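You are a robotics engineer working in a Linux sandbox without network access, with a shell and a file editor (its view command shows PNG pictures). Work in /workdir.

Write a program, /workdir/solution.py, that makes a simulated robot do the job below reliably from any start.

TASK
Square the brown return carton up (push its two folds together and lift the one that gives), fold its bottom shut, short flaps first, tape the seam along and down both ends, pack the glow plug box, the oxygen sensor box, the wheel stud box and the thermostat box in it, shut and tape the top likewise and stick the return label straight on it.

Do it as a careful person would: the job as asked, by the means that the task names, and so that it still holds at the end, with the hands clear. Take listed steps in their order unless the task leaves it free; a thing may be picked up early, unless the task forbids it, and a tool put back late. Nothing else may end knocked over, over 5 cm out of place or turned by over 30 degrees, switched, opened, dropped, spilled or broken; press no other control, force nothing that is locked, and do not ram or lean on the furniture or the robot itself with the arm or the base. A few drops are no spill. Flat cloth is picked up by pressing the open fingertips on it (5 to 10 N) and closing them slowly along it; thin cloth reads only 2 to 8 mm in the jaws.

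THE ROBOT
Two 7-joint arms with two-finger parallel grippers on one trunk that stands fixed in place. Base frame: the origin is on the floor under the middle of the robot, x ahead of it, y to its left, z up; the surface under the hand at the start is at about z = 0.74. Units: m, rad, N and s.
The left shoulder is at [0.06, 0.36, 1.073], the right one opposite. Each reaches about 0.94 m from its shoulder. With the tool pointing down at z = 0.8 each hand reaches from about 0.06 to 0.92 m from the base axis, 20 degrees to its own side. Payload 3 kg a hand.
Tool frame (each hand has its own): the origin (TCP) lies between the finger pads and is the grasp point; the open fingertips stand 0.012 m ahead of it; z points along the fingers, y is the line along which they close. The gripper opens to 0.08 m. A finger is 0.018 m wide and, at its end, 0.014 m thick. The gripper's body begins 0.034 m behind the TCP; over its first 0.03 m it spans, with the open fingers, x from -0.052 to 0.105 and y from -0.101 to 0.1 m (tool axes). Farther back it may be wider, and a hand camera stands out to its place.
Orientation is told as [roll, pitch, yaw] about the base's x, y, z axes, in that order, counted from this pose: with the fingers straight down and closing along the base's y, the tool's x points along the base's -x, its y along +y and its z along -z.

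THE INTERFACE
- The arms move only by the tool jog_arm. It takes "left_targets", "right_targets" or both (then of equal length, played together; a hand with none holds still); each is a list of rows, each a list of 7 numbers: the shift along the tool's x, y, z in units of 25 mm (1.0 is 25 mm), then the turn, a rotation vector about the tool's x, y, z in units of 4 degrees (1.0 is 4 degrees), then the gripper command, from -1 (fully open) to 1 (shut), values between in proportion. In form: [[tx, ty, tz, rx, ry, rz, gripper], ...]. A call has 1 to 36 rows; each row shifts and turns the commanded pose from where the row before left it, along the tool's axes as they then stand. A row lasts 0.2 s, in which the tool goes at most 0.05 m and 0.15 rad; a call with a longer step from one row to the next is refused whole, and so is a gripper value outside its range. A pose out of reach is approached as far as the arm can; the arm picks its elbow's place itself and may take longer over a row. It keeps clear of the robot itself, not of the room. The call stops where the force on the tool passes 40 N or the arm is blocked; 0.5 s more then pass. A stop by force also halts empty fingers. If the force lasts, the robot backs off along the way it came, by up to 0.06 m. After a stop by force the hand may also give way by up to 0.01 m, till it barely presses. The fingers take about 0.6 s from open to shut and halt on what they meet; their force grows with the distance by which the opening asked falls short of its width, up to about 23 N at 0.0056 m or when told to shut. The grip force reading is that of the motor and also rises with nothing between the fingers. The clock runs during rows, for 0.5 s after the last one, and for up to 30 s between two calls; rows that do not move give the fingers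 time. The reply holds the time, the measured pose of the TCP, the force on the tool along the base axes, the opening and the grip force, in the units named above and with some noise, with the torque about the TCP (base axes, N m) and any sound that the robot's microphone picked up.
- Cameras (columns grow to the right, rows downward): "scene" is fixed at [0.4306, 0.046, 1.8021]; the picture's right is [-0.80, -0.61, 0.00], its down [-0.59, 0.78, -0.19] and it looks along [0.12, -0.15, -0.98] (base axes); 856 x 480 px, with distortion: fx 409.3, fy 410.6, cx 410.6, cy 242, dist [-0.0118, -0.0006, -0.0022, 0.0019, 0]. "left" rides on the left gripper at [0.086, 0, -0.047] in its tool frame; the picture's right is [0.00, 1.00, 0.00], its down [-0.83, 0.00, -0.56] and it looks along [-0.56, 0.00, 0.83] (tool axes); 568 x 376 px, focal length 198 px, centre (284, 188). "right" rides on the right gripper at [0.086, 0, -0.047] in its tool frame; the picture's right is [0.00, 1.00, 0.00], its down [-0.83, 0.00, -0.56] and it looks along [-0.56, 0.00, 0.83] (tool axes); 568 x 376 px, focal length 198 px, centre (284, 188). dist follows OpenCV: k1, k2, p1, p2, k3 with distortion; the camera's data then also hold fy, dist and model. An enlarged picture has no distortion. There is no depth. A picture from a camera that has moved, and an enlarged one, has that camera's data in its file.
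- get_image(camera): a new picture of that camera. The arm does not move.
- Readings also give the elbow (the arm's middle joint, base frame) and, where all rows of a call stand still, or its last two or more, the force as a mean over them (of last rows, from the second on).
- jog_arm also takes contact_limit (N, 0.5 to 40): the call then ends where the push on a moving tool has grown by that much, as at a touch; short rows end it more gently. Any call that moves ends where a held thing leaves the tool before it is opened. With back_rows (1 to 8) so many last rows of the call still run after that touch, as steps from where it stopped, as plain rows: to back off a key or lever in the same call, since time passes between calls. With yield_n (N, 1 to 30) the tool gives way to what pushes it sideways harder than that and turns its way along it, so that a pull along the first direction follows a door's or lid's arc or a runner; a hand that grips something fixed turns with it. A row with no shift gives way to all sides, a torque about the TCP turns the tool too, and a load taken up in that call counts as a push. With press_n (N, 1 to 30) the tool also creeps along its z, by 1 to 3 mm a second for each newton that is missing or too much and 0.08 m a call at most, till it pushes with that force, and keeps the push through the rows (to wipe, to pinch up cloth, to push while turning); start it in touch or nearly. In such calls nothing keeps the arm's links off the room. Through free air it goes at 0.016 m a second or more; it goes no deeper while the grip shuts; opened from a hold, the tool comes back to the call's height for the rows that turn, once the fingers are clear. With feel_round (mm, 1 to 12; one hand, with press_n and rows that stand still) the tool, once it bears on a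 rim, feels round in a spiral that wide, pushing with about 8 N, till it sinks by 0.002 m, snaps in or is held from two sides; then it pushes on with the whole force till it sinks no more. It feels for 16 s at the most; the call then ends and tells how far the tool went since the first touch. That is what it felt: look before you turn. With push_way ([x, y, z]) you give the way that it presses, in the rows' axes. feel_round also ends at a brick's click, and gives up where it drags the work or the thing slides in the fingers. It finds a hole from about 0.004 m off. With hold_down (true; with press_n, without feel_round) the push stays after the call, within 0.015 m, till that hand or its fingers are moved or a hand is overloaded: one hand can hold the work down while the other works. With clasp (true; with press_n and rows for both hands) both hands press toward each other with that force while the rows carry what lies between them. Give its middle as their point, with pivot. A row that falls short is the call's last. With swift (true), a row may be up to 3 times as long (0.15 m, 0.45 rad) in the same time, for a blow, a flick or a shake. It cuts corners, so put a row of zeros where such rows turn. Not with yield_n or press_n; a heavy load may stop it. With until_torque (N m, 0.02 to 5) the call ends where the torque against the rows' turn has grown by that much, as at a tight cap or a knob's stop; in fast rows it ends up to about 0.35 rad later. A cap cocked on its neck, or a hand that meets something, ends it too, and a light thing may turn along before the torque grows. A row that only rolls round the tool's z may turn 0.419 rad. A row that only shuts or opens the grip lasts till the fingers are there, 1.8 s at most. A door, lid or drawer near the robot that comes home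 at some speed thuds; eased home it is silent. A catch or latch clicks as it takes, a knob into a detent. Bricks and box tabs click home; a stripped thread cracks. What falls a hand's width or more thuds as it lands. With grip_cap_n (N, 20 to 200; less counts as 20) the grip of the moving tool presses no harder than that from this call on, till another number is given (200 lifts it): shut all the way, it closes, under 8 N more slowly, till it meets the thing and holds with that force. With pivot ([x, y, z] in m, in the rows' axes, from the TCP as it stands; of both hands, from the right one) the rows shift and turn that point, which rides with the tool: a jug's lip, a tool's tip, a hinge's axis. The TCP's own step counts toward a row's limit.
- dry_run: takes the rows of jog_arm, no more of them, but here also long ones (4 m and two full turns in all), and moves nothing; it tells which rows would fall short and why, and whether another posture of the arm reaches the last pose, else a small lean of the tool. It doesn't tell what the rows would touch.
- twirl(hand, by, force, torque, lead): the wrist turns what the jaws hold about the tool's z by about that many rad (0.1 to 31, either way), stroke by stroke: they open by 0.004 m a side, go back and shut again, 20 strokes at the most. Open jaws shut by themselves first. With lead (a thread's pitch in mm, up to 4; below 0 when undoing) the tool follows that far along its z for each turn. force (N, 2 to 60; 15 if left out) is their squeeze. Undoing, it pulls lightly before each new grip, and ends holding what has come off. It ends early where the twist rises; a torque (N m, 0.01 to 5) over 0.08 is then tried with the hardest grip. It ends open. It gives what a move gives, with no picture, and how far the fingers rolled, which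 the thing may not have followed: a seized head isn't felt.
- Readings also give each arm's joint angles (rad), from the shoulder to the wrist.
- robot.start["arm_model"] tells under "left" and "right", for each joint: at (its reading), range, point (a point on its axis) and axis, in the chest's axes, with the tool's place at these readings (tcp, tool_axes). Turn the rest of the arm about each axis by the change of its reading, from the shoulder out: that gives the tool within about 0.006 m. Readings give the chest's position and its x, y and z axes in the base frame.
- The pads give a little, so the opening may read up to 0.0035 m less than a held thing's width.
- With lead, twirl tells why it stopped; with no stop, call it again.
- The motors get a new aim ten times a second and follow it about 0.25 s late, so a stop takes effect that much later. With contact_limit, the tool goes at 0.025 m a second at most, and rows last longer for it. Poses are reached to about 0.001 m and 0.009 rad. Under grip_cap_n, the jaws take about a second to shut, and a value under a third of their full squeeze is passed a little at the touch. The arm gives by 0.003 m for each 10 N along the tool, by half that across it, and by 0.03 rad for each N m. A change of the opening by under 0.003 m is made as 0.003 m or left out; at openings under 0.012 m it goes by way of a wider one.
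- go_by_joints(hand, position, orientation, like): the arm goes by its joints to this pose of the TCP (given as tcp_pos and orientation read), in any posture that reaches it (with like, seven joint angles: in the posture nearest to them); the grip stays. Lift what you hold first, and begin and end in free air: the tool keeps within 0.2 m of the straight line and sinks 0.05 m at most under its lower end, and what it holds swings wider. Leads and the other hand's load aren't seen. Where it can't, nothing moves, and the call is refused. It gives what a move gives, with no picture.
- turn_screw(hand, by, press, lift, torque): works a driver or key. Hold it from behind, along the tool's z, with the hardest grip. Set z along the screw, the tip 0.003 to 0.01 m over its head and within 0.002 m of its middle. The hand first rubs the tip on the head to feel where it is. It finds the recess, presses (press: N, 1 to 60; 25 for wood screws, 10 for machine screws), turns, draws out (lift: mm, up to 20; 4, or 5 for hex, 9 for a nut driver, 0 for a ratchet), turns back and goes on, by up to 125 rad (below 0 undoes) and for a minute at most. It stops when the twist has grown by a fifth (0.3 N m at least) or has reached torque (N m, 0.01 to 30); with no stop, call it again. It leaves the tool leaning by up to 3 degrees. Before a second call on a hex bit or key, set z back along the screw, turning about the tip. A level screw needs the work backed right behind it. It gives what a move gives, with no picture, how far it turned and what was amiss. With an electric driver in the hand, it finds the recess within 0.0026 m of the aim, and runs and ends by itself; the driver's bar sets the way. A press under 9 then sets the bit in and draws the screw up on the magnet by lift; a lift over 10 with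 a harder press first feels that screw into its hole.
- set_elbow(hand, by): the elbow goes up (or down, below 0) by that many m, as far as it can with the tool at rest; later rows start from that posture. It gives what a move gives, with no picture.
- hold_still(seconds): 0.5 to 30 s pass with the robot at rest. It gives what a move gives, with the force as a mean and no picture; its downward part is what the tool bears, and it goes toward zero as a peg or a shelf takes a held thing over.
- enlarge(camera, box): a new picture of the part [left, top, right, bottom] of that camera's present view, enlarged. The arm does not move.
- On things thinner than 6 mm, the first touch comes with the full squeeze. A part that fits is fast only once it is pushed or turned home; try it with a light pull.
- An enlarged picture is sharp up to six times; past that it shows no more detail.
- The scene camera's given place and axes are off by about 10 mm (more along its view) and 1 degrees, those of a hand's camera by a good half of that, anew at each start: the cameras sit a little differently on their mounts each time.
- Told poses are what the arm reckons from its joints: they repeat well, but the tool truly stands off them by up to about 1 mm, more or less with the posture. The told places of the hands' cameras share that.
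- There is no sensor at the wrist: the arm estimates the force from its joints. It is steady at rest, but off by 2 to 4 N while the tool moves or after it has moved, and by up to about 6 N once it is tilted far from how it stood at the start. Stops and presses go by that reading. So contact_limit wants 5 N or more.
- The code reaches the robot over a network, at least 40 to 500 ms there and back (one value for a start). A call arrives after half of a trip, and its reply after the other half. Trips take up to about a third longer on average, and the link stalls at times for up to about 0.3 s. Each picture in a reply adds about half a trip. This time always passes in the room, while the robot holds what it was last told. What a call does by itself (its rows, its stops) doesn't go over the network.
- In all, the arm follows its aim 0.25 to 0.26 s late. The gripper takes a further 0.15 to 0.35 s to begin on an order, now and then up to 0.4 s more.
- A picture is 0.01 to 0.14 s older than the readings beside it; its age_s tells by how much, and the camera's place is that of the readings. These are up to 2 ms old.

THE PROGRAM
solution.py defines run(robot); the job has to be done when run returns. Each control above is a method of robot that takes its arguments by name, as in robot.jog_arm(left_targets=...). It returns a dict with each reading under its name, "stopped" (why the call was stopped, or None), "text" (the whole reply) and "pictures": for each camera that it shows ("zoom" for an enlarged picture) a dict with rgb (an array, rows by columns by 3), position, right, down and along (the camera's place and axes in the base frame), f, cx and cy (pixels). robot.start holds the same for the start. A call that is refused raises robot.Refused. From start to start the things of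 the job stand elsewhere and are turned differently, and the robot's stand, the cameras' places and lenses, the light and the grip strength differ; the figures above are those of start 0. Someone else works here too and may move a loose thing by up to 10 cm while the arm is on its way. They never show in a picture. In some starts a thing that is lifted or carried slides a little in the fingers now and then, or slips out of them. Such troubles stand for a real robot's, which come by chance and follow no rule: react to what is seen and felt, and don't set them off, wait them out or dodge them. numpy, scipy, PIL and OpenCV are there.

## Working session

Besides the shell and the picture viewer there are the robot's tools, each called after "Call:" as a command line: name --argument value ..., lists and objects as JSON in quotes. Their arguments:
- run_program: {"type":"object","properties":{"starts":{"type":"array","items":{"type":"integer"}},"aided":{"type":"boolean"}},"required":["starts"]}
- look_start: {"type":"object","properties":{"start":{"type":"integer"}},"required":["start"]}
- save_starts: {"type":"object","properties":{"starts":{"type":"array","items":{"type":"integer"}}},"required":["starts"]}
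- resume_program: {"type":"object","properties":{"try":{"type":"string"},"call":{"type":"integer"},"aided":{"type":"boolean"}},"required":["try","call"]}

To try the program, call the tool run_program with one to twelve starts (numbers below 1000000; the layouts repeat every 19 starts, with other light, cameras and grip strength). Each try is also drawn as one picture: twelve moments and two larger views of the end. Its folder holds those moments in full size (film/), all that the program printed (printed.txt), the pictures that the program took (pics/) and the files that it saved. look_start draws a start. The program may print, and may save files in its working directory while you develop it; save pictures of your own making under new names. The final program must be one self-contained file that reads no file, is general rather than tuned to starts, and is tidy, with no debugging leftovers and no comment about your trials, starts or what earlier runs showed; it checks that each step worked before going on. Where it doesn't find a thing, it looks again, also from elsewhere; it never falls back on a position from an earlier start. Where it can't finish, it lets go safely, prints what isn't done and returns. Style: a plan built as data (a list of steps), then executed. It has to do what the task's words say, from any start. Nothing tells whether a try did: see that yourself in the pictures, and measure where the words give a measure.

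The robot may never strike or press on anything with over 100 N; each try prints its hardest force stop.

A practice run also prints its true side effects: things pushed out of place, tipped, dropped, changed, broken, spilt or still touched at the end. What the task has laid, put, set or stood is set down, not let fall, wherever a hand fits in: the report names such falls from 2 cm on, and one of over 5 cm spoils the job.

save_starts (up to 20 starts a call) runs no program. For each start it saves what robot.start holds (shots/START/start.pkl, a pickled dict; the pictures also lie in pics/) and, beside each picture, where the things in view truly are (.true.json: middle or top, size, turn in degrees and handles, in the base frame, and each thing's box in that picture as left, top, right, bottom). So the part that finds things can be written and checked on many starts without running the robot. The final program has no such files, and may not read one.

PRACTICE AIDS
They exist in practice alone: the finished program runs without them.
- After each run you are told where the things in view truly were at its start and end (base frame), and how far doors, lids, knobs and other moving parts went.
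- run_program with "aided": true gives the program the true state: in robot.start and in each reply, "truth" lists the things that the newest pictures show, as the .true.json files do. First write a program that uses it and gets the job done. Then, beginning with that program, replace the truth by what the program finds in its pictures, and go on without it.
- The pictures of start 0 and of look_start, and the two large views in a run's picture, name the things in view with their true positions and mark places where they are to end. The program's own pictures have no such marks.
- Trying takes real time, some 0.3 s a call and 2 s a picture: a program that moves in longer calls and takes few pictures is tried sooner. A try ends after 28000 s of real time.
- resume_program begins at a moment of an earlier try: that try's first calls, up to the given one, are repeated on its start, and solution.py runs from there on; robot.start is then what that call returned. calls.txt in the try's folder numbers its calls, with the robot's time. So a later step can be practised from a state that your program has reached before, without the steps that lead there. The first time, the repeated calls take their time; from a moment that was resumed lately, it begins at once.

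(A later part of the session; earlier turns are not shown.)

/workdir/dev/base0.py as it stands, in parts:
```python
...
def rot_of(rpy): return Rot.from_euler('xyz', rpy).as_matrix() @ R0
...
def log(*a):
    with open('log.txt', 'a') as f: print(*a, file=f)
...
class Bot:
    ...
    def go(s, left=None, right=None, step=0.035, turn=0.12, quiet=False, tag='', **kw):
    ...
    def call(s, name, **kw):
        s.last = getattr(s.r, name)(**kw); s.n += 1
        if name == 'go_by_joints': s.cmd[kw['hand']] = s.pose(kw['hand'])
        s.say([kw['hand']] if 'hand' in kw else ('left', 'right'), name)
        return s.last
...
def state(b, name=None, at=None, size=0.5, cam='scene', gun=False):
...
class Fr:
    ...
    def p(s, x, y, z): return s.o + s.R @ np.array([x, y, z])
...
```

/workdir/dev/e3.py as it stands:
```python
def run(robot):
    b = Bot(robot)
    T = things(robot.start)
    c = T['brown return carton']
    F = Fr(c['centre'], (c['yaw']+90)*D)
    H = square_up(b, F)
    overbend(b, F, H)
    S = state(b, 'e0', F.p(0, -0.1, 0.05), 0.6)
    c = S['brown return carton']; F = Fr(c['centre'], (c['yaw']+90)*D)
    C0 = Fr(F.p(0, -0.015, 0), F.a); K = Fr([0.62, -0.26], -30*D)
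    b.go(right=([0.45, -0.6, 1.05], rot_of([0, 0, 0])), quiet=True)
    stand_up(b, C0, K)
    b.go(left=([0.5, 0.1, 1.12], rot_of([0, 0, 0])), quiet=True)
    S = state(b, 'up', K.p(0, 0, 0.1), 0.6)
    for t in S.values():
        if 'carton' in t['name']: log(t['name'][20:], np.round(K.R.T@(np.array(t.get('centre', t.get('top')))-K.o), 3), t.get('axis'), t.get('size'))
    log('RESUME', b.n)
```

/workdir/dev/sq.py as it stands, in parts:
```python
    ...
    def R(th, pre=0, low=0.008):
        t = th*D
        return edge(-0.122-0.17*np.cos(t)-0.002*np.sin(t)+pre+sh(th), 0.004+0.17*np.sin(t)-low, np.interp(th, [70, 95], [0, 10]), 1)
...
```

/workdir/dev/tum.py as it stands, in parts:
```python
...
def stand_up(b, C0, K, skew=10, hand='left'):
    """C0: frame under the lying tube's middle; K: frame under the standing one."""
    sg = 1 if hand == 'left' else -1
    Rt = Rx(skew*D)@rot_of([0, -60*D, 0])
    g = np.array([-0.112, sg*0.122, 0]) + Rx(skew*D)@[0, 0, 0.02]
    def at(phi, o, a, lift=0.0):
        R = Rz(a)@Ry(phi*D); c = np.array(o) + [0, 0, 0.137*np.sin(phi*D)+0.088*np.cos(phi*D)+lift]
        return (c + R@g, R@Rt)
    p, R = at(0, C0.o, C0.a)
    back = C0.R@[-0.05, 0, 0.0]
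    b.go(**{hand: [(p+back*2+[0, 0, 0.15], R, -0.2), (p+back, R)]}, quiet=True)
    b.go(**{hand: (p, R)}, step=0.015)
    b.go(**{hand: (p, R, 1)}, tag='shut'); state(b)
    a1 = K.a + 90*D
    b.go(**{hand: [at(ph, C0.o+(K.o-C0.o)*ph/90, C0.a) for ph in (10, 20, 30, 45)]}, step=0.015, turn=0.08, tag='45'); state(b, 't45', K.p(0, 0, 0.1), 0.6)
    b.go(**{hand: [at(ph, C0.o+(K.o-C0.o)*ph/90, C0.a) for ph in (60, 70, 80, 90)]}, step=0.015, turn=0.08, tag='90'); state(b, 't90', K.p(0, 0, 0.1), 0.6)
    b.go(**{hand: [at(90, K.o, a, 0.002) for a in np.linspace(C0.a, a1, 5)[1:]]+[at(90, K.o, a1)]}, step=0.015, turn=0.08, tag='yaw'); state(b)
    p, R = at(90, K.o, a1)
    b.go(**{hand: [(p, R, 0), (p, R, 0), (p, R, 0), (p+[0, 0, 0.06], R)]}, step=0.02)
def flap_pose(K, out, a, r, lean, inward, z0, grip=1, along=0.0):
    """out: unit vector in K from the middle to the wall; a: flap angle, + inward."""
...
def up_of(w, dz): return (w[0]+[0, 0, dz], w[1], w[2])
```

View /workdir/view/a.png

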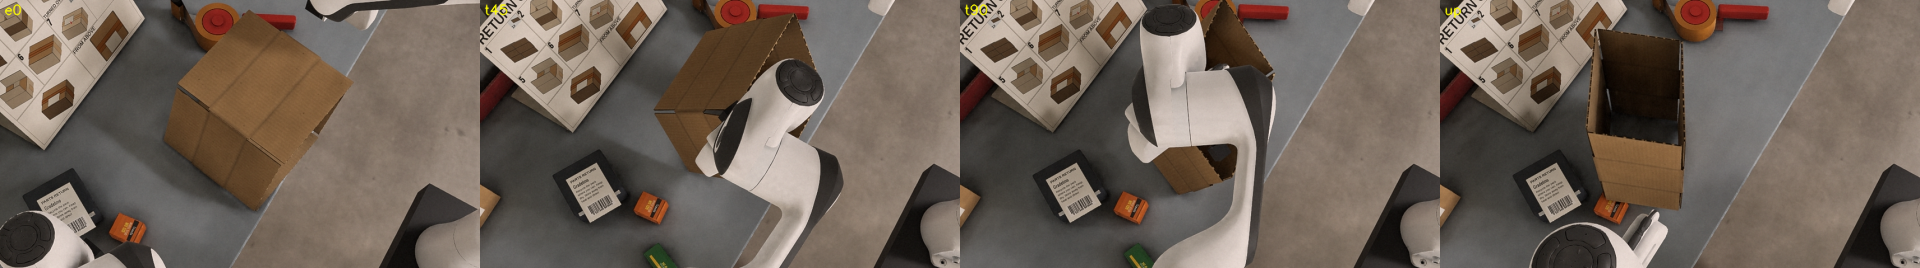

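```bash
cd /workdir/dev; ./L -v | grep -E "^#(29|32|34|36) " | sed 's/.*@@//'; grep -h "joints allow" -r ../runs/016_start12/*.txt | head -3; head -c 1500 ../runs/016_start12/calls.txt; python -c "
import pickle; print(pickle.load(open('/workdir/shots/0/start.pkl','rb'))['text'][-900:])"
```

```text
 t=47.5 p=[0.4874,-0.2457,0.8477] o=[19.6,-58.5,-25.2] T=[0.08,-0.55,-0.22] gf=0.1 q=[0.25,1.34,1.19,1.68,-2.38,1.56,1.82]
 t=52.2 p=[0.5525,-0.1935,0.9926] o=[7.5,-14.7,-17.2] T=[0.17,-0.03,0.01] gf=21.9 q=[0.08,1.34,1.59,1.37,-1.63,1.66,1.15]
 t=54.3 p=[0.6023,-0.1684,1.0108] o=[3.8,7.5,-16.8] T=[-0.09,0.11,-0.03] gf=21.6 q=[0.52,1.35,1.59,0.42,-1.48,1.92,0.65]
 t=55.3 p=[0.6019,-0.1673,1.0098] o=[3.4,8.1,-16.3] T=[0.03,0.14,0.04] gf=22.4 q=[0.51,1.35,1.6,0.42,-1.46,1.93,0.66]
1 3.6 s jog_arm
2 5.3 s jog_arm
3 6.5 s jog_arm
4 12.9 s jog_arm
5 17.1 s jog_arm
6 17.2 s get_image
7 18.6 s jog_arm
8 18.8 s get_image
9 20.2 s jog_arm
10 20.3 s get_image
11 21.4 s jog_arm
12 21.4 s get_image
13 22.5 s jog_arm
14 22.6 s get_image
15 23.4 s jog_arm
16 23.5 s get_image
17 24.3 s jog_arm
18 24.4 s get_image
19 25.3 s jog_arm
20 25.4 s get_image
21 27.0 s jog_arm
22 29.4 s jog_arm
23 31.6 s jog_arm
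24 36.2 s jog_arm
25 36.3 s get_image
26 36.4 s enlarge
27 39.5 s jog_arm
28 46.1 s jog_arm
29 47.5 s jog_arm
30 48.9 s jog_arm
31 48.9 s get_image
32 52.2 s jog_arm
33 52.3 s enlarge
34 54.3 s jog_arm
35 54.4 s enlarge
36 55.3 s jog_arm
37 55.4 s get_image
38 58.5 s jog_arm
39 61.0 s jog_arm
40 61.0 s enlarge
t: 0.0
left_tcp_pos: [0.5287, 0.1909, 1.015]
left_orientation: [0.0, 0.0, 0.0]
left_wrist_force: [0.0, 0.0, 0.0]
left_ft_torque: [0.0, 0.0, 0.0]
left_finger_gap: 0.08
left_gripper_force: 0.1
left_joint angles: [0.257, -0.08, 0.089, 2.316, 0.009, 0.904, 0.339]
left_elbow: [0.1129, 0.338, 1.3949]
right_tcp_pos: [0.5585, -0.3501, 1.0029]
right_orientation: [0.0, 0.0, 0.0]
right_wrist_force: [0.0, 0.0, 0.0]
right_ft_torque: [0.0, 0.0, 0.0]
right_finger_gap: 0.08
right_gripper_force: 0.1
right_joint angles: [0.019, -0.059, 0.002, 2.328, 0.0, 0.874, 0.021]
right_elbow: [0.123, -0.3589, 1.3929]
chest position: [-0.0, -0.0002, 1.0731]
chest axes: [[1.0, -0.0002, 0.0], [0.0002, 1.0, 0.0], [0.0, 0.0, 1.0]]
```

```bash
cd /workdir/dev; python - <<'E'
s=open('e3.py').read()
s=s.replace("K = Fr([0.62, -0.26], -30*D)","K = Fr([0.63, -0.28], -30*D)").replace("b.go(right=([0.45, -0.6, 1.05], rot_of([0, 0, 0])), quiet=True)\n    stand_up(b, C0, K)\n    b.go(left=([0.5, 0.1, 1.12], rot_of([0, 0, 0])), quiet=True)",
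"b.go(right=([0.45, -0.55, 1.05], rot_of([0, 0, 0])), left=([0.5, 0.15, 1.1], rot_of([0, 0, 0])), quiet=True)\n    state(b)\n    stand_up(b, C0, K, 90-S['brown return carton left wall']['now'], 'right')\n    b.go(right=([0.5, -0.55, 1.12], rot_of([0, 0, 0])), quiet=True)")
open('e3.py','w').write(s)
E
cat base0.py sq.py tum.py e3.py > ../solution.py
```

```text
(no output)
```

Call:
run_program --starts '[12]' --aided true

```text
start 12: the program ran to its end; ended at 65 s after 41 calls; force stops 0; side effects: none; picture: runs/017_start12/film.png
truly, at the start (base frame, m): brown return carton middle [0.596, -0.26, 0.742], turned -98.0 degrees; glow plug box middle [0.579, 0.056, 0.754], turned -21.0 degrees; brown return carton inside top [0.552, -0.253, 0.828], turned -98.0 degrees; oxygen sensor box middle [0.533, 0.187, 0.762], turned 28.0 degrees; wheel stud box middle [0.679, -0.04, 0.76], turned 98.0 degrees; thermostat box middle [0.667, 0.234, 0.765], turned -20.0 degrees; return label middle [0.792, 0.004, 0.815], turned -116.0 degrees; brown return carton left wall middle [0.601, -0.225, 0.749], turned to 2.0 degrees (shut 90.0, open 0.0); brown return carton left bottom flap middle [0.512, -0.212, 0.749], turned to 0.0 degrees (shut 90.0, open 0.0); brown return carton front bottom flap middle [0.503, -0.246, 0.742], turned to 0.0 degrees (shut 90.0, open 0.0); brown return carton back wall middle [0.571, -0.428, 0.752], turned to 178.0 degrees (shut 90.0, open 0.0); brown return carton back bottom flap middle [0.479, -0.414, 0.752], turned to 0.0 degrees (shut 90.0, open 0.0); brown return carton left top flap middle [0.69, -0.238, 0.749], turned to 0.0 degrees (shut 90.0, open 0.0); brown return carton front top flap middle [0.689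, -0.274, 0.742], turned to 0.0 degrees (shut 90.0, open 0.0); brown return carton back top flap middle [0.664, -0.442, 0.752], turned to 0.0 degrees (shut 90.0, open 0.0); label feeder middle [0.815, -0.007, 0.777], turned -116.0 degrees
truly, at the end (base frame, m): brown return carton middle [0.638, -0.329, 0.742], turned -98.0 degrees; glow plug box middle [0.579, 0.056, 0.754], turned -21.0 degrees; oxygen sensor box middle [0.533, 0.187, 0.762], turned 28.0 degrees; wheel stud box middle [0.679, -0.04, 0.76], turned 98.0 degrees; thermostat box middle [0.667, 0.234, 0.765], turned -20.0 degrees; return label middle [0.792, 0.004, 0.815], turned -116.0 degrees; brown return carton back bottom flap middle [0.534, -0.397, 0.895], turned to -0.7 degrees (shut 90.0, open 0.0); brown return carton back wall middle [0.627, -0.41, 0.894], turned to 119.0 degrees (shut 90.0, open 0.0); brown return carton right bottom flap middle [0.527, -0.477, 0.817], turned to 0.8 degrees (shut 90.0, open 0.0); brown return carton right wall middle [0.616, -0.49, 0.817], turned to 61.0 degrees (shut 90.0, open 0.0); brown return carton back top flap middle [0.72, -0.423, 0.894], turned to 0.0 degrees (shut 90.0, open 0.0); brown return carton right top flap middle [0.705, -0.502, 0.817], turned to -0.0 degrees (shut 90.0, open 0.0); brown return carton left bottom flap middle [0.56, -0.237, 0.819], turned to 0.0 degrees (shut 90.0, open 0.0); red tape gun middle [0.75, -0.6, 0.769], turned 29.0 degrees; brown return carton front bottom flap middle [0.545, -0.316, 0.742], turned to 0.9 degrees (shut 90.0, open 0.0)
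truly, parts that move: brown return carton left wall turns from 90 (shut) to 0 (open) degrees: 2 at the start, 2 to 135 on the way, 61 at the end; brown return carton left bottom flap turns from 90 (shut) to 0 (open) degrees: 0 at the start, 0 to 0 on the way, 0 at the end; brown return carton front bottom flap turns from 90 (shut) to 0 (open) degrees: 0 at the start, 0 to 0.9 on the way, 0.9 at the end; brown return carton back wall turns from 90 (shut) to 0 (open) degrees: 178 at the start, 45 to 178 on the way, 119 at the end; brown return carton back bottom flap turns from 90 (shut) to 0 (open) degrees: 0 at the start, -0.7 to 1.7 on the way, -0.7 at the end; brown return carton left top flap turns from 90 (shut) to 0 (open) degrees: 0 at the start, 0 to 0 on the way, 0 at the end; brown return carton front top flap turns from 90 (shut) to 0 (open) degrees: 0 at the start, 0 to 0.4 on the way, 0.4 at the end; brown return carton back top flap turns from 90 (shut) to 0 (open) degrees: 0 at the start, 0 to 0 on the way, 0 at the end
```

```bash
cd /workdir/dev; ./L | tail -30; ./M 4 480 e0 t45 t90 up
```

```text
#16   S None bbf=0 btf=0 bw=86.6 fbf=0 lbf=0 ltf=0 lw=93.4 rbf=-0 root=[0.584,-0.359,0.742] yaw=-98.0 tilt=0 rtf=-0
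#17 hook0.002 r e=[-0.3,-1.1,1.9] a=0.2 F=[-1.8,-2.3,2.5] gap=0.0
#18   S None bbf=0 btf=0 bw=86.3 fbf=0 lbf=0 ltf=0 lw=93.7 rbf=-0 root=[0.584,-0.359,0.742] yaw=-98.0 tilt=0 rtf=-0
#19 hook0.005 r e=[-0.1,-1.2,4.5] a=0.2 F=[-3.6,-1.5,7.8] gap=0.0
#20   S None bbf=0 btf=0 bw=86.4 fbf=0 lbf=0 ltf=0 lw=93.6 rbf=-0 root=[0.584,-0.359,0.742] yaw=-98.0 tilt=0 rtf=-0
#23 135 r e=[-0.0,0.0,4.1] a=0.3 F=[-0.2,-4.7,9.7] gap=0.0
#24  r e=[0.2,-0.1,0.8] a=0.2 F=[-0.1,0.5,-0.6] gap=0.0
#26   S e0 bbf=0 btf=0 bw=111 fbf=0 ftf=0.1 lw=69 rbf=-0 root=[0.584,-0.363,0.742] yaw=-98.0 tilt=0
#28   S None bbf=0 btf=0 bw=111 fbf=0 ftf=0.1 lbf=0 ltf=0 lw=69 rbf=-0 root=[0.584,-0.363,0.742] yaw=-98.0 tilt=0
#30  r e=[-0.4,0.5,0.0] a=0.4 F=[1.1,2.9,-2.5] gap=0.0483
#31 shut r e=[-0.4,-0.0,-0.3] a=0.4 F=[-0.3,1.5,-2.9] gap=0.0
#32   S None bbf=1.6 btf=0 bw=124.5 fbf=0.7 ftf=0.1 lbf=0 lw=55.5 rbf=0.8 root=[0.634,-0.323,0.742] yaw=-100.0 tilt=0
#33 45 r e=[-0.2,-0.8,-0.6] a=0.2 F=[-0.5,1.1,-1.7] gap=0.0
#34   S t45 bbf=-0.7 btf=0 bw=119 fbf=0.9 ftf=0.4 lbf=0 ltf=0 lw=61 rbf=0.8 root=[0.638,-0.329,0.742] yaw=-98.0 tilt=0
#35 90 r e=[0.1,-1.0,-0.1] a=0.4 F=[0.0,0.6,1.3] gap=0.0
#36   S t90 bbf=-0.7 btf=0 bw=119 fbf=0.9 ftf=0.4 lbf=0 ltf=0 lw=61 rbf=0.8 root=[0.638,-0.329,0.742] yaw=-98.0 tilt=0
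#37 yaw r e=[0.8,-1.3,-0.8] a=0.5 F=[-1.4,-2.5,-0.8] gap=0.0
#38   S None bbf=-0.7 btf=0 bw=119 fbf=0.9 ftf=0.4 lbf=0 ltf=0 lw=61 rbf=0.8 root=[0.638,-0.329,0.742] yaw=-98.0 tilt=0
#39  r e=[0.0,-1.8,-17.2] a=0.5 F=[0.9,-2.4,-0.7] gap=0.0401
   ! right hand out of reach, approached as far as the arm can: row 6 (row 6: the arm is stretched; short by 0.017 m and 0.0 rad)
#41   S up bbf=-0.7 btf=0 bw=119 fbf=0.9 lbf=0 rbf=0.8 root=[0.638,-0.329,0.742] yaw=-98.0 tilt=0
 [ 0.031 -0.038  0.002] None [0.24, 0.101, 0.004]
inside [-0.01  -0.054  0.088] None [0.228, 0.158]
back bottom flap [-0.025 -0.149  0.155] [-0.14, -0.99, 0.0] None
back wall [ 0.062 -0.114  0.154] [-0.99, 0.14, 0.0] None
right bottom flap [ 0.009 -0.222  0.077] [0.07, 0.48, -0.87] None
back top flap [ 0.149 -0.079  0.154] [0.14, 0.99, 0.0] None
left bottom flap [-0.082  0.002  0.079] [-0.07, -0.48, 0.87] None
front bottom flap [-0.056 -0.074  0.002] [0.14, 0.99, 0.0] None
RESUME 41
```

View /workdir/view/a.png

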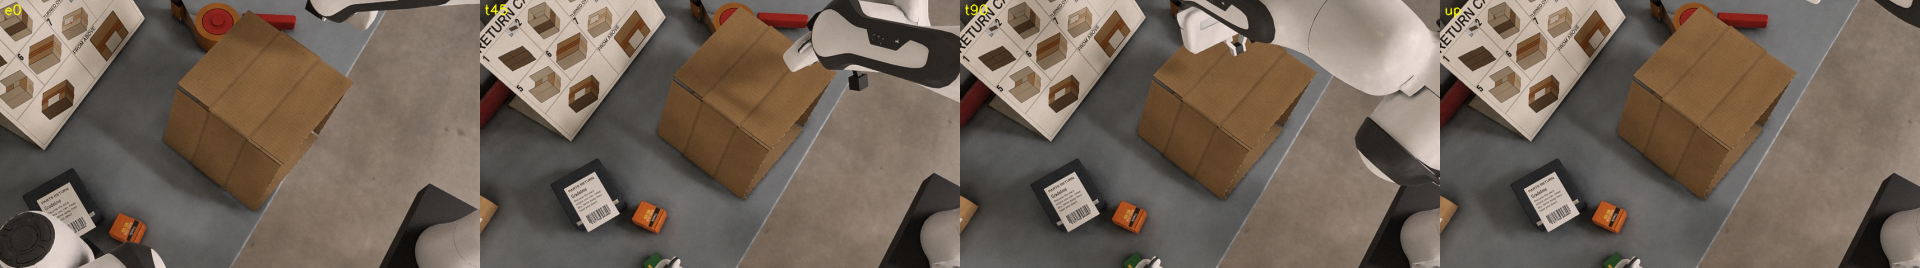

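```bash
cd /workdir/dev; python - <<'E'
s=open('tum.py').read()
s=s.replace("rot_of([0, -60*D, 0])","rot_of([0, -65*D, 0])").replace("[-0.112, sg*0.122, 0]","[-0.119, sg*0.122, 0]")
s=s.replace("""    b.go(**{hand: [(p+back*2+[0, 0, 0.15], R, -0.2), (p+back, R)]}, quiet=True)
    b.go(**{hand: (p, R)}, step=0.015)
""","""    b.go(**{hand: (p+back*2+[0, 0, 0.15], R, -0.2)}); state(b, 'p0', p, 0.6)
    b.go(**{hand: (p+back, R)}); state(b, 'p1', p, 0.6)
    b.go(**{hand: (p, R)}, step=0.015); state(b, 'p2', p, 0.6)
""").replace("(p+[0, 0, 0.06], R)]","(p-R[:, 2]*0.03+[-0.02, 0, 0.02], R)]")
open('tum.py','w').write(s)
E
cat > e3b.py <<'E'
def run(robot):
    b = Bot(robot)
    S = state(b)
    c = S['brown return carton']; F = Fr(c['centre'], (c['yaw']+90)*D); skew = 90-S['brown return carton left wall']['now']
    C0 = Fr(F.p(0, -0.085*np.sin(skew*D), 0), F.a); K = Fr([0.62, -0.28], -30*D)
    stand_up(b, C0, K, skew, 'right')
    b.go(right=([0.5, -0.5, 1.14], rot_of([0, 0, 0])), quiet=True)
    S = state(b, 'up', K.p(0, 0, 0.1), 0.6)
    for t in S.values():
        if 'carton' in t['name']: log(t['name'][20:], np.round(K.R.T@(np.array(t.get('centre', t.get('top')))-K.o), 3), t.get('axis'), t.get('size'))
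    log('RESUME', b.n)
E
cat base0.py sq.py tum.py e3b.py > ../solution.py
```

```text
(no output)
```

Call:
resume_program --try "017_start12" --call 27 --aided true

```text
start 12: the program ran to its end; ended at 65 s after 19 calls; force stops 0; side effects: none; picture: runs/018_start12/film.png
truly, at the start (base frame, m): brown return carton middle [0.596, -0.26, 0.742], turned -98.0 degrees; glow plug box middle [0.579, 0.056, 0.754], turned -21.0 degrees; brown return carton inside top [0.552, -0.253, 0.828], turned -98.0 degrees; oxygen sensor box middle [0.533, 0.187, 0.762], turned 28.0 degrees; wheel stud box middle [0.679, -0.04, 0.76], turned 98.0 degrees; thermostat box middle [0.667, 0.234, 0.765], turned -20.0 degrees; return label middle [0.792, 0.004, 0.815], turned -116.0 degrees; brown return carton left wall middle [0.601, -0.225, 0.749], turned to 2.0 degrees (shut 90.0, open 0.0); brown return carton left bottom flap middle [0.512, -0.212, 0.749], turned to 0.0 degrees (shut 90.0, open 0.0); brown return carton front bottom flap middle [0.503, -0.246, 0.742], turned to 0.0 degrees (shut 90.0, open 0.0); brown return carton back wall middle [0.571, -0.428, 0.752], turned to 178.0 degrees (shut 90.0, open 0.0); brown return carton back bottom flap middle [0.479, -0.414, 0.752], turned to 0.0 degrees (shut 90.0, open 0.0); brown return carton left top flap middle [0.69, -0.238, 0.749], turned to 0.0 degrees (shut 90.0, open 0.0); brown return carton front top flap middle [0.689, -0.274, 0.742], turned to 0.0 degrees (shut 90.0, open 0.0); brown return carton back top flap middle [0.664, -0.442, 0.752], turned to 0.0 degrees (shut 90.0, open 0.0); label feeder middle [0.815, -0.007, 0.777], turned -116.0 degrees
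truly, at the end (base frame, m): brown return carton middle [0.562, -0.324, 0.876], turned -39.0 degrees; glow plug box middle [0.579, 0.056, 0.754], turned -21.0 degrees; brown return carton inside top [0.617, -0.257, 0.921], turned -39.0 degrees; oxygen sensor box middle [0.533, 0.187, 0.762], turned 28.0 degrees; wheel stud box middle [0.679, -0.04, 0.76], turned 98.0 degrees; thermostat box middle [0.667, 0.234, 0.765], turned -20.0 degrees; return label middle [0.792, 0.004, 0.815], turned -116.0 degrees; brown return carton front bottom flap middle [0.562, -0.324, 0.97], turned to 0.0 degrees (shut 90.0, open 0.0); brown return carton right bottom flap middle [0.724, -0.347, 0.966], turned to -0.7 degrees (shut 90.0, open 0.0); brown return carton left bottom flap middle [0.535, -0.192, 0.966], turned to 0.0 degrees (shut 90.0, open 0.0); brown return carton right wall middle [0.724, -0.347, 0.876], turned to 78.0 degrees (shut 90.0, open 0.0); brown return carton back bottom flap middle [0.696, -0.215, 0.97], turned to 0.0 degrees (shut 90.0, open 0.0); brown return carton front top flap middle [0.563, -0.324, 0.783], turned to 1.3 degrees (shut 90.0, open 0.0); brown return carton left wall middle [0.535, -0.192, 0.876], turned to 78.0 degrees (shut 90.0, open 0.0); brown return carton back wall middle [0.696, -0.215, 0.876], turned to 102.0 degrees (shut 90.0, open 0.0); brown return carton right top flap middle [0.723, -0.347, 0.787], turned to -0.0 degrees (shut 90.0, open 0.0)
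truly, parts that move: brown return carton left wall turns from 90 (shut) to 0 (open) degrees: 2 at the start, 2 to 135 on the way, 78 at the end; brown return carton left bottom flap turns from 90 (shut) to 0 (open) degrees: 0 at the start, 0 to 0 on the way, 0 at the end; brown return carton front bottom flap turns from 90 (shut) to 0 (open) degrees: 0 at the start, 0 to 0 on the way, 0 at the end; brown return carton back wall turns from 90 (shut) to 0 (open) degrees: 178 at the start, 45 to 178 on the way, 102 at the end; brown return carton back bottom flap turns from 90 (shut) to 0 (open) degrees: 0 at the start, 0 to 0 on the way, 0 at the end; brown return carton left top flap turns from 90 (shut) to 0 (open) degrees: 0 at the start, 0 to 0 on the way, 0 at the end; brown return carton front top flap turns from 90 (shut) to 0 (open) degrees: 0 at the start, 0 to 1.3 on the way, 1.3 at the end; brown return carton back top flap turns from 90 (shut) to 0 (open) degrees: 0 at the start, 0 to 0 on the way, 0 at the end
```

```bash
cd /workdir/dev; ./L -v | sed 's/T=.*q=/q=/'; ./M 3 560 p0 p1 p2 t45 t90 up
```

```text
#1   S None bbf=0 btf=0 bw=111 fbf=0 ftf=0.1 lbf=0 ltf=0 lw=69 rbf=-0 root=[0.584,-0.363,0.742] yaw=-98.0 tilt=0
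#2  r e=[35.4,-19.9,18.5] a=23.7 F=[-1.3,0.6,-1.1] gap=0.0483 @@ t=42.5 p=[0.3803,-0.5105,1.0152] o=[17.7,-41.2,-20.0] q=[-0.72,-0.77,0.28,3.03,1.38,0.57,-1.35]
   ! right hand out of reach, approached as far as the arm can: row 8 (row 8: joint 4 at its end (1 is at the shoulder); short by 0.008 m and 0.07 rad)
#4   S p0 bbf=0 btf=0 bw=111 fbf=0 ftf=0.1 lbf=0 ltf=0 lw=69 rbf=-0 root=[0.584,-0.363,0.742] yaw=-98.0 tilt=0
#5  r e=[-0.1,-0.0,0.2] a=0.3 F=[-1.6,2.5,-1.9] gap=0.0483 @@ t=44.5 p=[0.3943,-0.4976,0.8469] o=[41.9,-58.1,-45.3] q=[-0.96,0.07,0.3,2.97,2.44,1.07,-2.69]
#6   S p1 bbf=0 btf=0 bw=111 fbf=0 ftf=0.1 lbf=0 ltf=0 lw=69 rbf=-0 root=[0.584,-0.363,0.742] yaw=-98.0 tilt=0
#7  r e=[0.1,-0.1,0.1] a=0.2 F=[-0.9,1.4,-2.3] gap=0.0483 @@ t=46.0 p=[0.444,-0.5046,0.8468] o=[42.0,-57.8,-45.2] q=[-0.91,0.15,0.34,2.84,2.51,1.0,-2.68]
#8   S p2 bbf=0 btf=0 bw=111 fbf=0 ftf=0.1 lbf=0 ltf=0 lw=69 rbf=-0 root=[0.584,-0.363,0.742] yaw=-98.0 tilt=0
#9 shut r e=[0.7,-0.1,-0.2] a=0.3 F=[0.3,2.9,-4.1] gap=0.0034 @@ t=47.5 p=[0.4446,-0.5046,0.8465] o=[42.8,-57.9,-45.9] q=[-0.91,0.15,0.34,2.84,2.51,1.01,-2.68]
#10   S None bbf=0 btf=0 bw=111.4 fbf=0 ftf=0.2 lbf=0 ltf=0 lw=68.6 rbf=-0.8 root=[0.585,-0.361,0.742] yaw=-99.0 tilt=0
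#11 45 r e=[-0.7,-0.9,-0.0] a=0.3 F=[-0.8,0.8,-1.8] gap=0.0034 @@ t=51.1 p=[0.511,-0.4555,0.9964] o=[15.5,-17.7,-28.0] q=[-0.75,-0.3,0.56,2.66,0.77,0.48,-0.38]
#12   S t45 bbf=0 btf=0 bw=110.7 fbf=0 lbf=0 lw=69.3 rbf=-1.4 root=[0.546,-0.298,0.838] yaw=-99.0 tilt=45 rtf=-0 rw=69.3
#13 90 r e=[-0.7,-0.2,0.9] a=0.6 F=[-1.9,-0.2,-1.4] gap=0.0034 @@ t=54.4 p=[0.6198,-0.4107,0.9969] o=[0.5,24.6,-28.7] q=[-0.77,0.45,0.72,1.74,-0.1,1.44,0.5]
#14   S t90 bbf=0 btf=0 bw=105.3 fbf=0 lbf=0 lw=74.7 rbf=-1.2 root=[0.552,-0.238,0.878] yaw=-104.0 tilt=90 rtf=-0 rw=74.7
#15 yaw r e=[0.0,0.1,1.5] a=0.1 F=[-0.6,-0.9,-0.9] gap=0.0034 @@ t=58.6 p=[0.7412,-0.3283,0.9975] o=[-0.1,25.0,38.9] q=[-0.26,0.88,0.68,1.04,-0.67,1.78,-0.35]
#16   S None bbf=0 btf=0 bw=101.9 fbf=0 lbf=0 lw=78.1 rbf=-1 root=[0.561,-0.323,0.879] yaw=-39.0 tilt=90 rtf=-0 rw=78.1
#17  r e=[-1.1,-0.6,1.1] a=0.2 F=[0.2,-1.2,-0.2] gap=0.0405 @@ t=61.2 p=[0.73,-0.321,1.0443] o=[-0.2,24.9,38.9] q=[-0.27,0.83,0.72,1.03,-0.66,1.86,-0.35]
#19   S up bbf=0 bw=102 fbf=0 ftf=1.3 lbf=0 lw=78 rbf=-0.7 root=[0.562,-0.324,0.876] yaw=-39.0 tilt=90 rtf=-0 rw=78
 [-0.028 -0.067  0.136] None [0.24, 0.101, 0.004]
inside [-0.014  0.018  0.181] None [0.228, 0.158]
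front bottom flap [-0.028 -0.067  0.23 ] [-0.78, 0.63, 0.0] None
right bottom flap [ 0.124 -0.006  0.226] [-0.78, -0.63, 0.0] None
left bottom flap [-0.118  0.034  0.226] [0.78, 0.63, 0.0] None
right wall [ 0.124 -0.006  0.136] [0.0, 0.0, 1.0] None
back bottom flap [0.033 0.094 0.23 ] [0.78, -0.63, 0.0] None
front top flap [-0.027 -0.067  0.043] [0.78, -0.63, 0.0] None
left wall [-0.118  0.034  0.136] [0.0, 0.0, 1.0] None
back wall [0.033 0.094 0.136] [0.0, 0.0, 1.0] None
right top flap [ 0.123 -0.007  0.047] [0.78, 0.63, 0.0] None
RESUME 19
```

View /workdir/view/a.png

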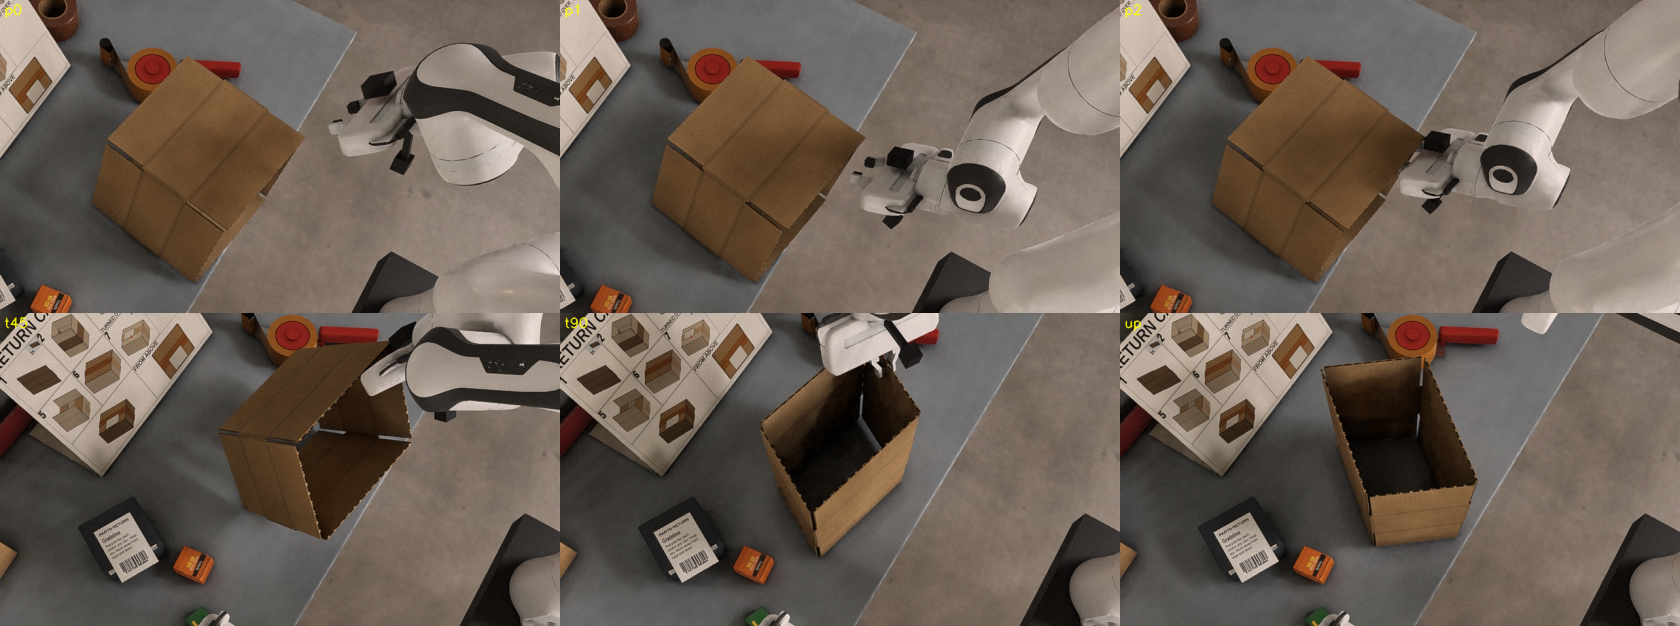

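```bash
cd /workdir/dev; tail -2 ../runs/018_start12/calls.txt; cat >> tum.py <<'E'
def true_K(S):
    c = np.mean([S[f'brown return carton{n}']['centre'] for n in ('', ' back wall')], 0)
    a = (S['brown return carton']['yaw']+90) % 180 - 90
    return Fr(c, a*D)
E
cat > e4.py <<'E'
def run(robot):
    b = Bot(robot)
    K = true_K(state(b)); z0 = 0.1865; at = K.p(0, 0, 0.15)
    def both(kind, As, r, lean, inward, dz=0, **kw):
        o = {'long': ([0, 1, 0], [0, -1, 0]), 'short': ([-1, 0, 0], [1, 0, 0])}[kind]
        return b.go(left=[up_of(flap_pose(K, o[0], a, r, lean, inward, z0), dz) for a in As], right=[up_of(flap_pose(K, o[1], a, r, lean, inward, z0), dz) for a in As], **kw)
    both('long', [10], 0.068, 10, False, 0.10, quiet=True)
    both('long', [10], 0.068, 10, False, step=0.02); state(b, 'l0', at, 0.6)
    cur = 10
    for top in (-20, -45, -90):
        both('long', np.linspace(cur, top, 6)[1:], 0.068, 10, False, step=0.012, tag=str(top)); state(b, f'l{top}', at, 0.6)
        cur = 10
        both('long', np.linspace(top, cur, 6)[1:], 0.068, 10, False, step=0.012, tag='back'); state(b)
    both('long', [10], 0.068, 10, False, 0.10, quiet=True)
    b.go(left=(K.p(-0.05, 0.2, 0.37), None), right=(K.p(0.05, -0.2, 0.37), None), quiet=True)
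    state(b, 'l1', at, 0.6)
    log('RESUME', b.n)
    both('short', [-15], 0.068, 10, True, 0.10, quiet=True)
    both('short', [-15], 0.068, 10, True, step=0.02); state(b, 's0', at, 0.6)
    for top, cur, nxt in ((45, -15, 0), (90, 0, 20), (122, 20, 40)):
        both('short', np.linspace(cur, top, 8)[1:], 0.062, 10, True, step=0.012, tag=str(top)); state(b, f's{top}', at, 0.6)
        both('short', np.linspace(top, nxt, 8)[1:], 0.062, 10, True, step=0.012, tag='back'); state(b)
    both('short', [40], 0.062, 10, True, 0.10, quiet=True)
    b.go(left=(K.p(-0.15, 0.25, 0.37), None), right=(K.p(0.05, -0.25, 0.37), None), quiet=True)
    state(b, 's1', at, 0.6)
    b.call('hold_still', seconds=10); state(b)
E
cat base0.py sq.py tum.py e4.py > ../solution.py
```

```text
45 64.4 s jog_arm
46 64.5 s enlarge
```

Call:
resume_program --try "018_start12" --call 45 --aided true

```text
start 12: the program ran to its end; ended at 111 s after 40 calls; force stops 4, the hardest at 56 N; side effects: none; picture: runs/019_start12/film.png
truly, at the start (base frame, m): brown return carton middle [0.596, -0.26, 0.742], turned -98.0 degrees; glow plug box middle [0.579, 0.056, 0.754], turned -21.0 degrees; brown return carton inside top [0.552, -0.253, 0.828], turned -98.0 degrees; oxygen sensor box middle [0.533, 0.187, 0.762], turned 28.0 degrees; wheel stud box middle [0.679, -0.04, 0.76], turned 98.0 degrees; thermostat box middle [0.667, 0.234, 0.765], turned -20.0 degrees; return label middle [0.792, 0.004, 0.815], turned -116.0 degrees; brown return carton left wall middle [0.601, -0.225, 0.749], turned to 2.0 degrees (shut 90.0, open 0.0); brown return carton left bottom flap middle [0.512, -0.212, 0.749], turned to 0.0 degrees (shut 90.0, open 0.0); brown return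 carton front bottom flap middle [0.503, -0.246, 0.742], turned to 0.0 degrees (shut 90.0, open 0.0); brown return carton back wall middle [0.571, -0.428, 0.752], turned to 178.0 degrees (shut 90.0, open 0.0); brown return carton back bottom flap middle [0.479, -0.414, 0.752], turned to 0.0 degrees (shut 90.0, open 0.0); brown return carton left top flap middle [0.69, -0.238, 0.749], turned to 0.0 degrees (shut 90.0, open 0.0); brown return carton front top flap middle [0.689, -0.274, 0.742], turned to 0.0 degrees (shut 90.0, open 0.0); brown return carton back top flap middle [0.664, -0.442, 0.752], turned to 0.0 degrees (shut 90.0, open 0.0); label feeder middle [0.815, -0.007, 0.777], turned -116.0 degrees
truly, at the end (base frame, m): brown return carton middle [0.57, -0.336, 0.876], turned -36.0 degrees; glow plug box middle [0.579, 0.056, 0.754], turned -21.0 degrees; brown return carton inside top [0.621, -0.265, 0.921], turned -36.0 degrees; oxygen sensor box middle [0.533, 0.187, 0.762], turned 28.0 degrees; wheel stud box middle [0.679, -0.04, 0.76], turned 98.0 degrees; thermostat box middle [0.667, 0.234, 0.765], turned -20.0 degrees; return label middle [0.792, 0.004, 0.815], turned -116.0 degrees; brown return carton front bottom flap middle [0.569, -0.336, 0.97], turned to -1.4 degrees (shut 90.0, open 0.0); brown return carton back bottom flap middle [0.681, -0.201, 0.97], turned to -1.4 degrees (shut 90.0, open 0.0); brown return carton right bottom flap middle [0.709, -0.328, 0.962], turned to 25.9 degrees (shut 90.0, open 0.0); brown return carton left bottom flap middle [0.542, -0.21, 0.961], turned to 28.0 degrees (shut 90.0, open 0.0); brown return carton back wall middle [0.681, -0.202, 0.876], turned to 93.8 degrees (shut 90.0, open 0.0); brown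 return carton left wall middle [0.527, -0.197, 0.876], turned to 86.2 degrees (shut 90.0, open 0.0); brown return carton right wall middle [0.724, -0.34, 0.876], turned to 86.2 degrees (shut 90.0, open 0.0); label feeder middle [0.815, -0.007, 0.777], turned -116.0 degrees; brown return carton front top flap middle [0.57, -0.335, 0.783], turned to 0.4 degrees (shut 90.0, open 0.0)
truly, parts that move: brown return carton left wall turns from 90 (shut) to 0 (open) degrees: 2 at the start, 2 to 87.7 on the way, 86.2 at the end; brown return carton left bottom flap turns from 90 (shut) to 0 (open) degrees: 0 at the start, 0 to 54.6 on the way, 28 at the end; brown return carton front bottom flap turns from 90 (shut) to 0 (open) degrees: 0 at the start, -2 to 0 on the way, -1.4 at the end; brown return carton back wall turns from 90 (shut) to 0 (open) degrees: 178 at the start, 92.3 to 178 on the way, 93.8 at the end; brown return carton back bottom flap turns from 90 (shut) to 0 (open) degrees: 0 at the start, -1.7 to 0 on the way, -1.4 at the end; brown return carton left top flap turns from 90 (shut) to 0 (open) degrees: 0 at the start, 0 to 0 on the way, 0 at the end; brown return carton front top flap turns from 90 (shut) to 0 (open) degrees: 0 at the start, 0 to 1.3 on the way, 0.4 at the end; brown return carton back top flap turns from 90 (shut) to 0 (open) degrees: 0 at the start, 0 to 0.9 on the way, 0.9 at the end
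```

```bash
cd /workdir/dev; ./L; ./M 4 480 l0 l-45 l-90 l1 s0 s90 s122 s1
```

```text
#1   S None bbf=0 bw=102 fbf=0 ftf=1.3 lbf=0 lw=78 rbf=-0.7 root=[0.562,-0.324,0.876] yaw=-39.0 tilt=90 rtf=-0 rw=78
#3  l e=[-29.8,62.6,93.3] a=21.7 F=[0.8,-1.0,0.1] gap=0.0
#3  r e=[-12.7,-23.3,90.5] a=6.9 F=[-1.3,-1.1,0.0] gap=0.0
   ! left hand out of reach, approached as far as the arm can: row 1 (row 1: the arm is stretched; short by 0.012 m and 0.035 rad)
#5   S l0 bbf=0 btf=0 bw=102 fbf=0 ftf=1.3 lbf=0 ltf=-0 lw=78 rbf=-0.7 root=[0.562,-0.324,0.876] yaw=-39.0 tilt=90 rw=78
#6 -20 l e=[-50.9,34.1,86.9] a=20.9 F=[0.7,-1.3,0.7] gap=0.0
#6 -20 r e=[10.6,5.2,79.5] a=6.5 F=[-0.3,1.4,-0.1] gap=0.0
   ! left hand out of reach, approached as far as the arm can: row 1 (row 1: the arm is stretched; short by 0.007 m and 0.017 rad)
#7   S l-20 bbf=0 btf=0 bw=102 fbf=0 ftf=1.3 lbf=0 ltf=-0 lw=78 rbf=-0.7 root=[0.562,-0.324,0.876] yaw=-39.0 tilt=90 rw=78
#8 back l e=[-28.3,60.7,86.0] a=20.3 F=[0.6,-1.5,0.3] gap=0.0
#8 back r e=[-12.4,-22.4,73.0] a=5.5 F=[-2.9,-0.2,-0.2] gap=0.0
   ! left hand out of reach, approached as far as the arm can: row 1 (row 1: the arm is stretched; short by 0.009 m and 0.035 rad)
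#9   S None bbf=0 btf=0 bw=102 fbf=0 ftf=1.3 lbf=0 ltf=-0 lw=78 rbf=-0.7 root=[0.562,-0.324,0.876] yaw=-39.0 tilt=90 rw=78
#10 -45 l e=[-67.5,10.1,92.2] a=19.5 F=[-0.1,-0.9,1.0] gap=0.0
#10 -45 r e=[27.9,28.4,76.3] a=4.8 F=[-1.8,1.1,-0.4] gap=0.0
   ! left hand out of reach, approached as far as the arm can: row 1 (row 1: the arm is stretched; short by 0.008 m and 0.017 rad)
#11   S l-45 bbf=0 btf=0 bw=102 fbf=0 ftf=1.3 lbf=0 lw=78 rbf=-0.7 root=[0.562,-0.324,0.876] yaw=-39.0 tilt=90 rtf=-0 rw=78
#12 back l e=[-27.2,59.0,77.5] a=18.7 F=[0.1,-1.2,-0.3] gap=0.0
#12 back r e=[-14.7,-23.5,57.5] a=4.4 F=[-2.8,0.3,-0.8] gap=0.0
   ! left hand out of reach, approached as far as the arm can: row 1 (row 1: the arm is stretched; short by 0.008 m and 0.017 rad)
#13   S None bbf=0 btf=0 bw=102 fbf=0 ftf=1.3 lbf=0 lw=78 rbf=-0.7 root=[0.562,-0.324,0.876] yaw=-39.0 tilt=90 rtf=-0 rw=78
#14 -90 l e=[-82.0,-12.0,136.4] a=17.8 F=[-0.6,-1.5,0.6] gap=0.0
#14 -90 r e=[42.9,48.0,112.4] a=3.9 F=[-0.6,2.4,-0.8] gap=0.0
   ! left hand out of reach, approached as far as the arm can: row 1 (row 1: the arm is stretched; short by 0.008 m and 0.017 rad)
#15   S l-90 bbf=0 btf=0 bw=102 fbf=0 ftf=1.3 lbf=0 lw=78 rbf=-0.7 root=[0.562,-0.324,0.876] yaw=-39.0 tilt=90 rtf=-0 rw=78
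#16 back l e=[-20.2,60.2,64.6] a=16.5 F=[-0.2,-1.1,-0.5] gap=0.0
#16 back r e=[-20.4,-29.5,36.4] a=3.4 F=[0.5,1.6,-1.7] gap=0.0
   ! left hand out of reach, approached as far as the arm can: row 2 (row 2: the arm is stretched; short by 0.012 m and 0.035 rad)
#17   S None bbf=0 btf=0 bw=102 fbf=0 ftf=1.3 lbf=0 lw=78 rbf=-0.7 root=[0.562,-0.324,0.876] yaw=-39.0 tilt=90 rtf=-0 rw=78
#20   S l1 bbf=0 btf=0 bw=102 fbf=0 ftf=1.3 lbf=0 ltf=-0 lw=78 rbf=-0.7 root=[0.562,-0.324,0.876] yaw=-39.0 tilt=90 rw=78
RESUME 20
#22  l e=[0.4,-0.4,0.9] a=0.3 F=[-0.3,-1.8,-0.6] gap=0.0
#22  r e=[0.5,-0.7,0.6] a=0.2 F=[-1.0,1.4,-0.1] gap=0.0
#23   S s0 bbf=0 bw=102 fbf=0 lbf=0 ltf=-0 lw=78 rbf=-0.7 root=[0.562,-0.324,0.876] yaw=-39.0 tilt=90 rtf=-0 rw=78
#24 45 l e=[-0.2,-0.1,2.1] a=0.2 F=[-3.1,2.0,2.0] gap=0.0
#24 45 r e=[1.2,-1.2,0.9] a=0.3 F=[2.8,-2.3,0.7] gap=0.0
#25   S s45 bbf=0 bw=92.3 fbf=0 ftf=1.2 lbf=43.7 ltf=0 lw=87.7 rbf=42.7 root=[0.572,-0.336,0.876] yaw=-38.0 tilt=90 rtf=-0 rw=87.7
#26 back l e=[0.4,-0.4,1.0] a=0.3 F=[0.0,-2.2,-1.0] gap=0.0
#26 back r e=[0.4,-0.8,-0.2] a=0.2 F=[-0.3,0.9,-0.2] gap=0.0
#27   S None bbf=0 bw=92.3 fbf=0 lbf=19 ltf=0 lw=87.7 rbf=18.7 root=[0.572,-0.336,0.876] yaw=-38.0 tilt=90 rtf=-0 rw=87.7
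#28 90 l e=[-7.2,4.1,42.3] a=0.6 F=[-1.7,0.6,4.2] gap=0.0095
#28 90 r e=[13.7,-11.7,41.6] a=1.3 F=[-0.1,0.5,3.8] gap=0.0
   ! stopped in row 12 (left hand): the force on the tool passed its limit at 53 N (the readings are from after the stop); the commanded pose is now the measured one
#29   S s90 bbf=-1.6 bw=94.1 fbf=-2 lbf=54.2 ltf=0 lw=85.9 rbf=48.7 root=[0.569,-0.337,0.876] yaw=-37.0 tilt=90 rtf=-0 rw=85.9
#30 back l e=[33.7,-29.6,-15.6] a=1.4 F=[-1.5,0.2,3.2] gap=0.0
#30 back r e=[-24.2,18.4,-17.1] a=2.0 F=[-0.4,-1.6,3.3] gap=0.0017
   ! stopped in row 4 (right hand): the force on the tool passed its limit at 56 N (the readings are from after the stop); the commanded pose is now the measured one
#31   S None bbf=-1.5 btf=0.6 bw=93.1 fbf=-1.3 ftf=0.5 lbf=54.6 ltf=0 lw=86.9 rbf=49.2 rtf=-0 rw=86.9
#32 122 l e=[-5.2,2.4,71.7] a=0.2 F=[-2.6,0.4,2.0] gap=0.0
#32 122 r e=[9.3,-8.6,70.8] a=1.4 F=[-0.7,-0.3,3.2] gap=0.0
   ! left hand out of reach, approached as far as the arm can: row 9 (row 9: the arm would meet the other arm; short by 0.004 m and 0.0 rad) | stopped in row 9 (left hand): the force on the tool passed its limit at 41 N (the readings are from after the stop); the commanded pose is now the measured one
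#33   S s122 bbf=-1.3 btf=0.9 bw=93.7 fbf=-1.5 ftf=0.4 lbf=52.7 ltf=0 lw=86.3 rbf=49.7 rtf=-0 rw=86.3
#34 back l e=[13.9,-13.4,-6.7] a=0.9 F=[-2.3,0.1,4.7] gap=0.0
#34 back r e=[-6.6,3.8,-8.2] a=2.6 F=[0.2,-1.0,3.6] gap=0.0
   ! stopped in row 4 (left hand): the force on the tool passed its limit at 51 N (the readings are from after the stop); the commanded pose is now the measured one
#35   S None bbf=-1.4 btf=0.9 bw=93.6 fbf=-1.4 ftf=0.4 lbf=52.6 ltf=0 lw=86.4 rbf=49.5 rtf=-0 rw=86.4
#38   S s1 bbf=-1.4 bw=93.8 fbf=-1.4 ftf=0.4 lbf=28 lw=86.2 rbf=25.9 root=[0.57,-0.336,0.876] yaw=-36.0 tilt=90 rw=86.2
#39 hold_still l e=[0.3,-0.2,-1.5] a=0.2 F=[0.5,-2.6,-0.6] gap=0.0
#39 hold_still r e=[1.8,0.5,-0.8] a=0.5 F=[-1.7,-0.7,-1.2] gap=0.0
#40   S None bbf=-1.4 bw=93.8 fbf=-1.4 ftf=0.4 lbf=28 lw=86.2 rbf=25.9 root=[0.57,-0.336,0.876] yaw=-36.0 tilt=90 rw=86.2
```

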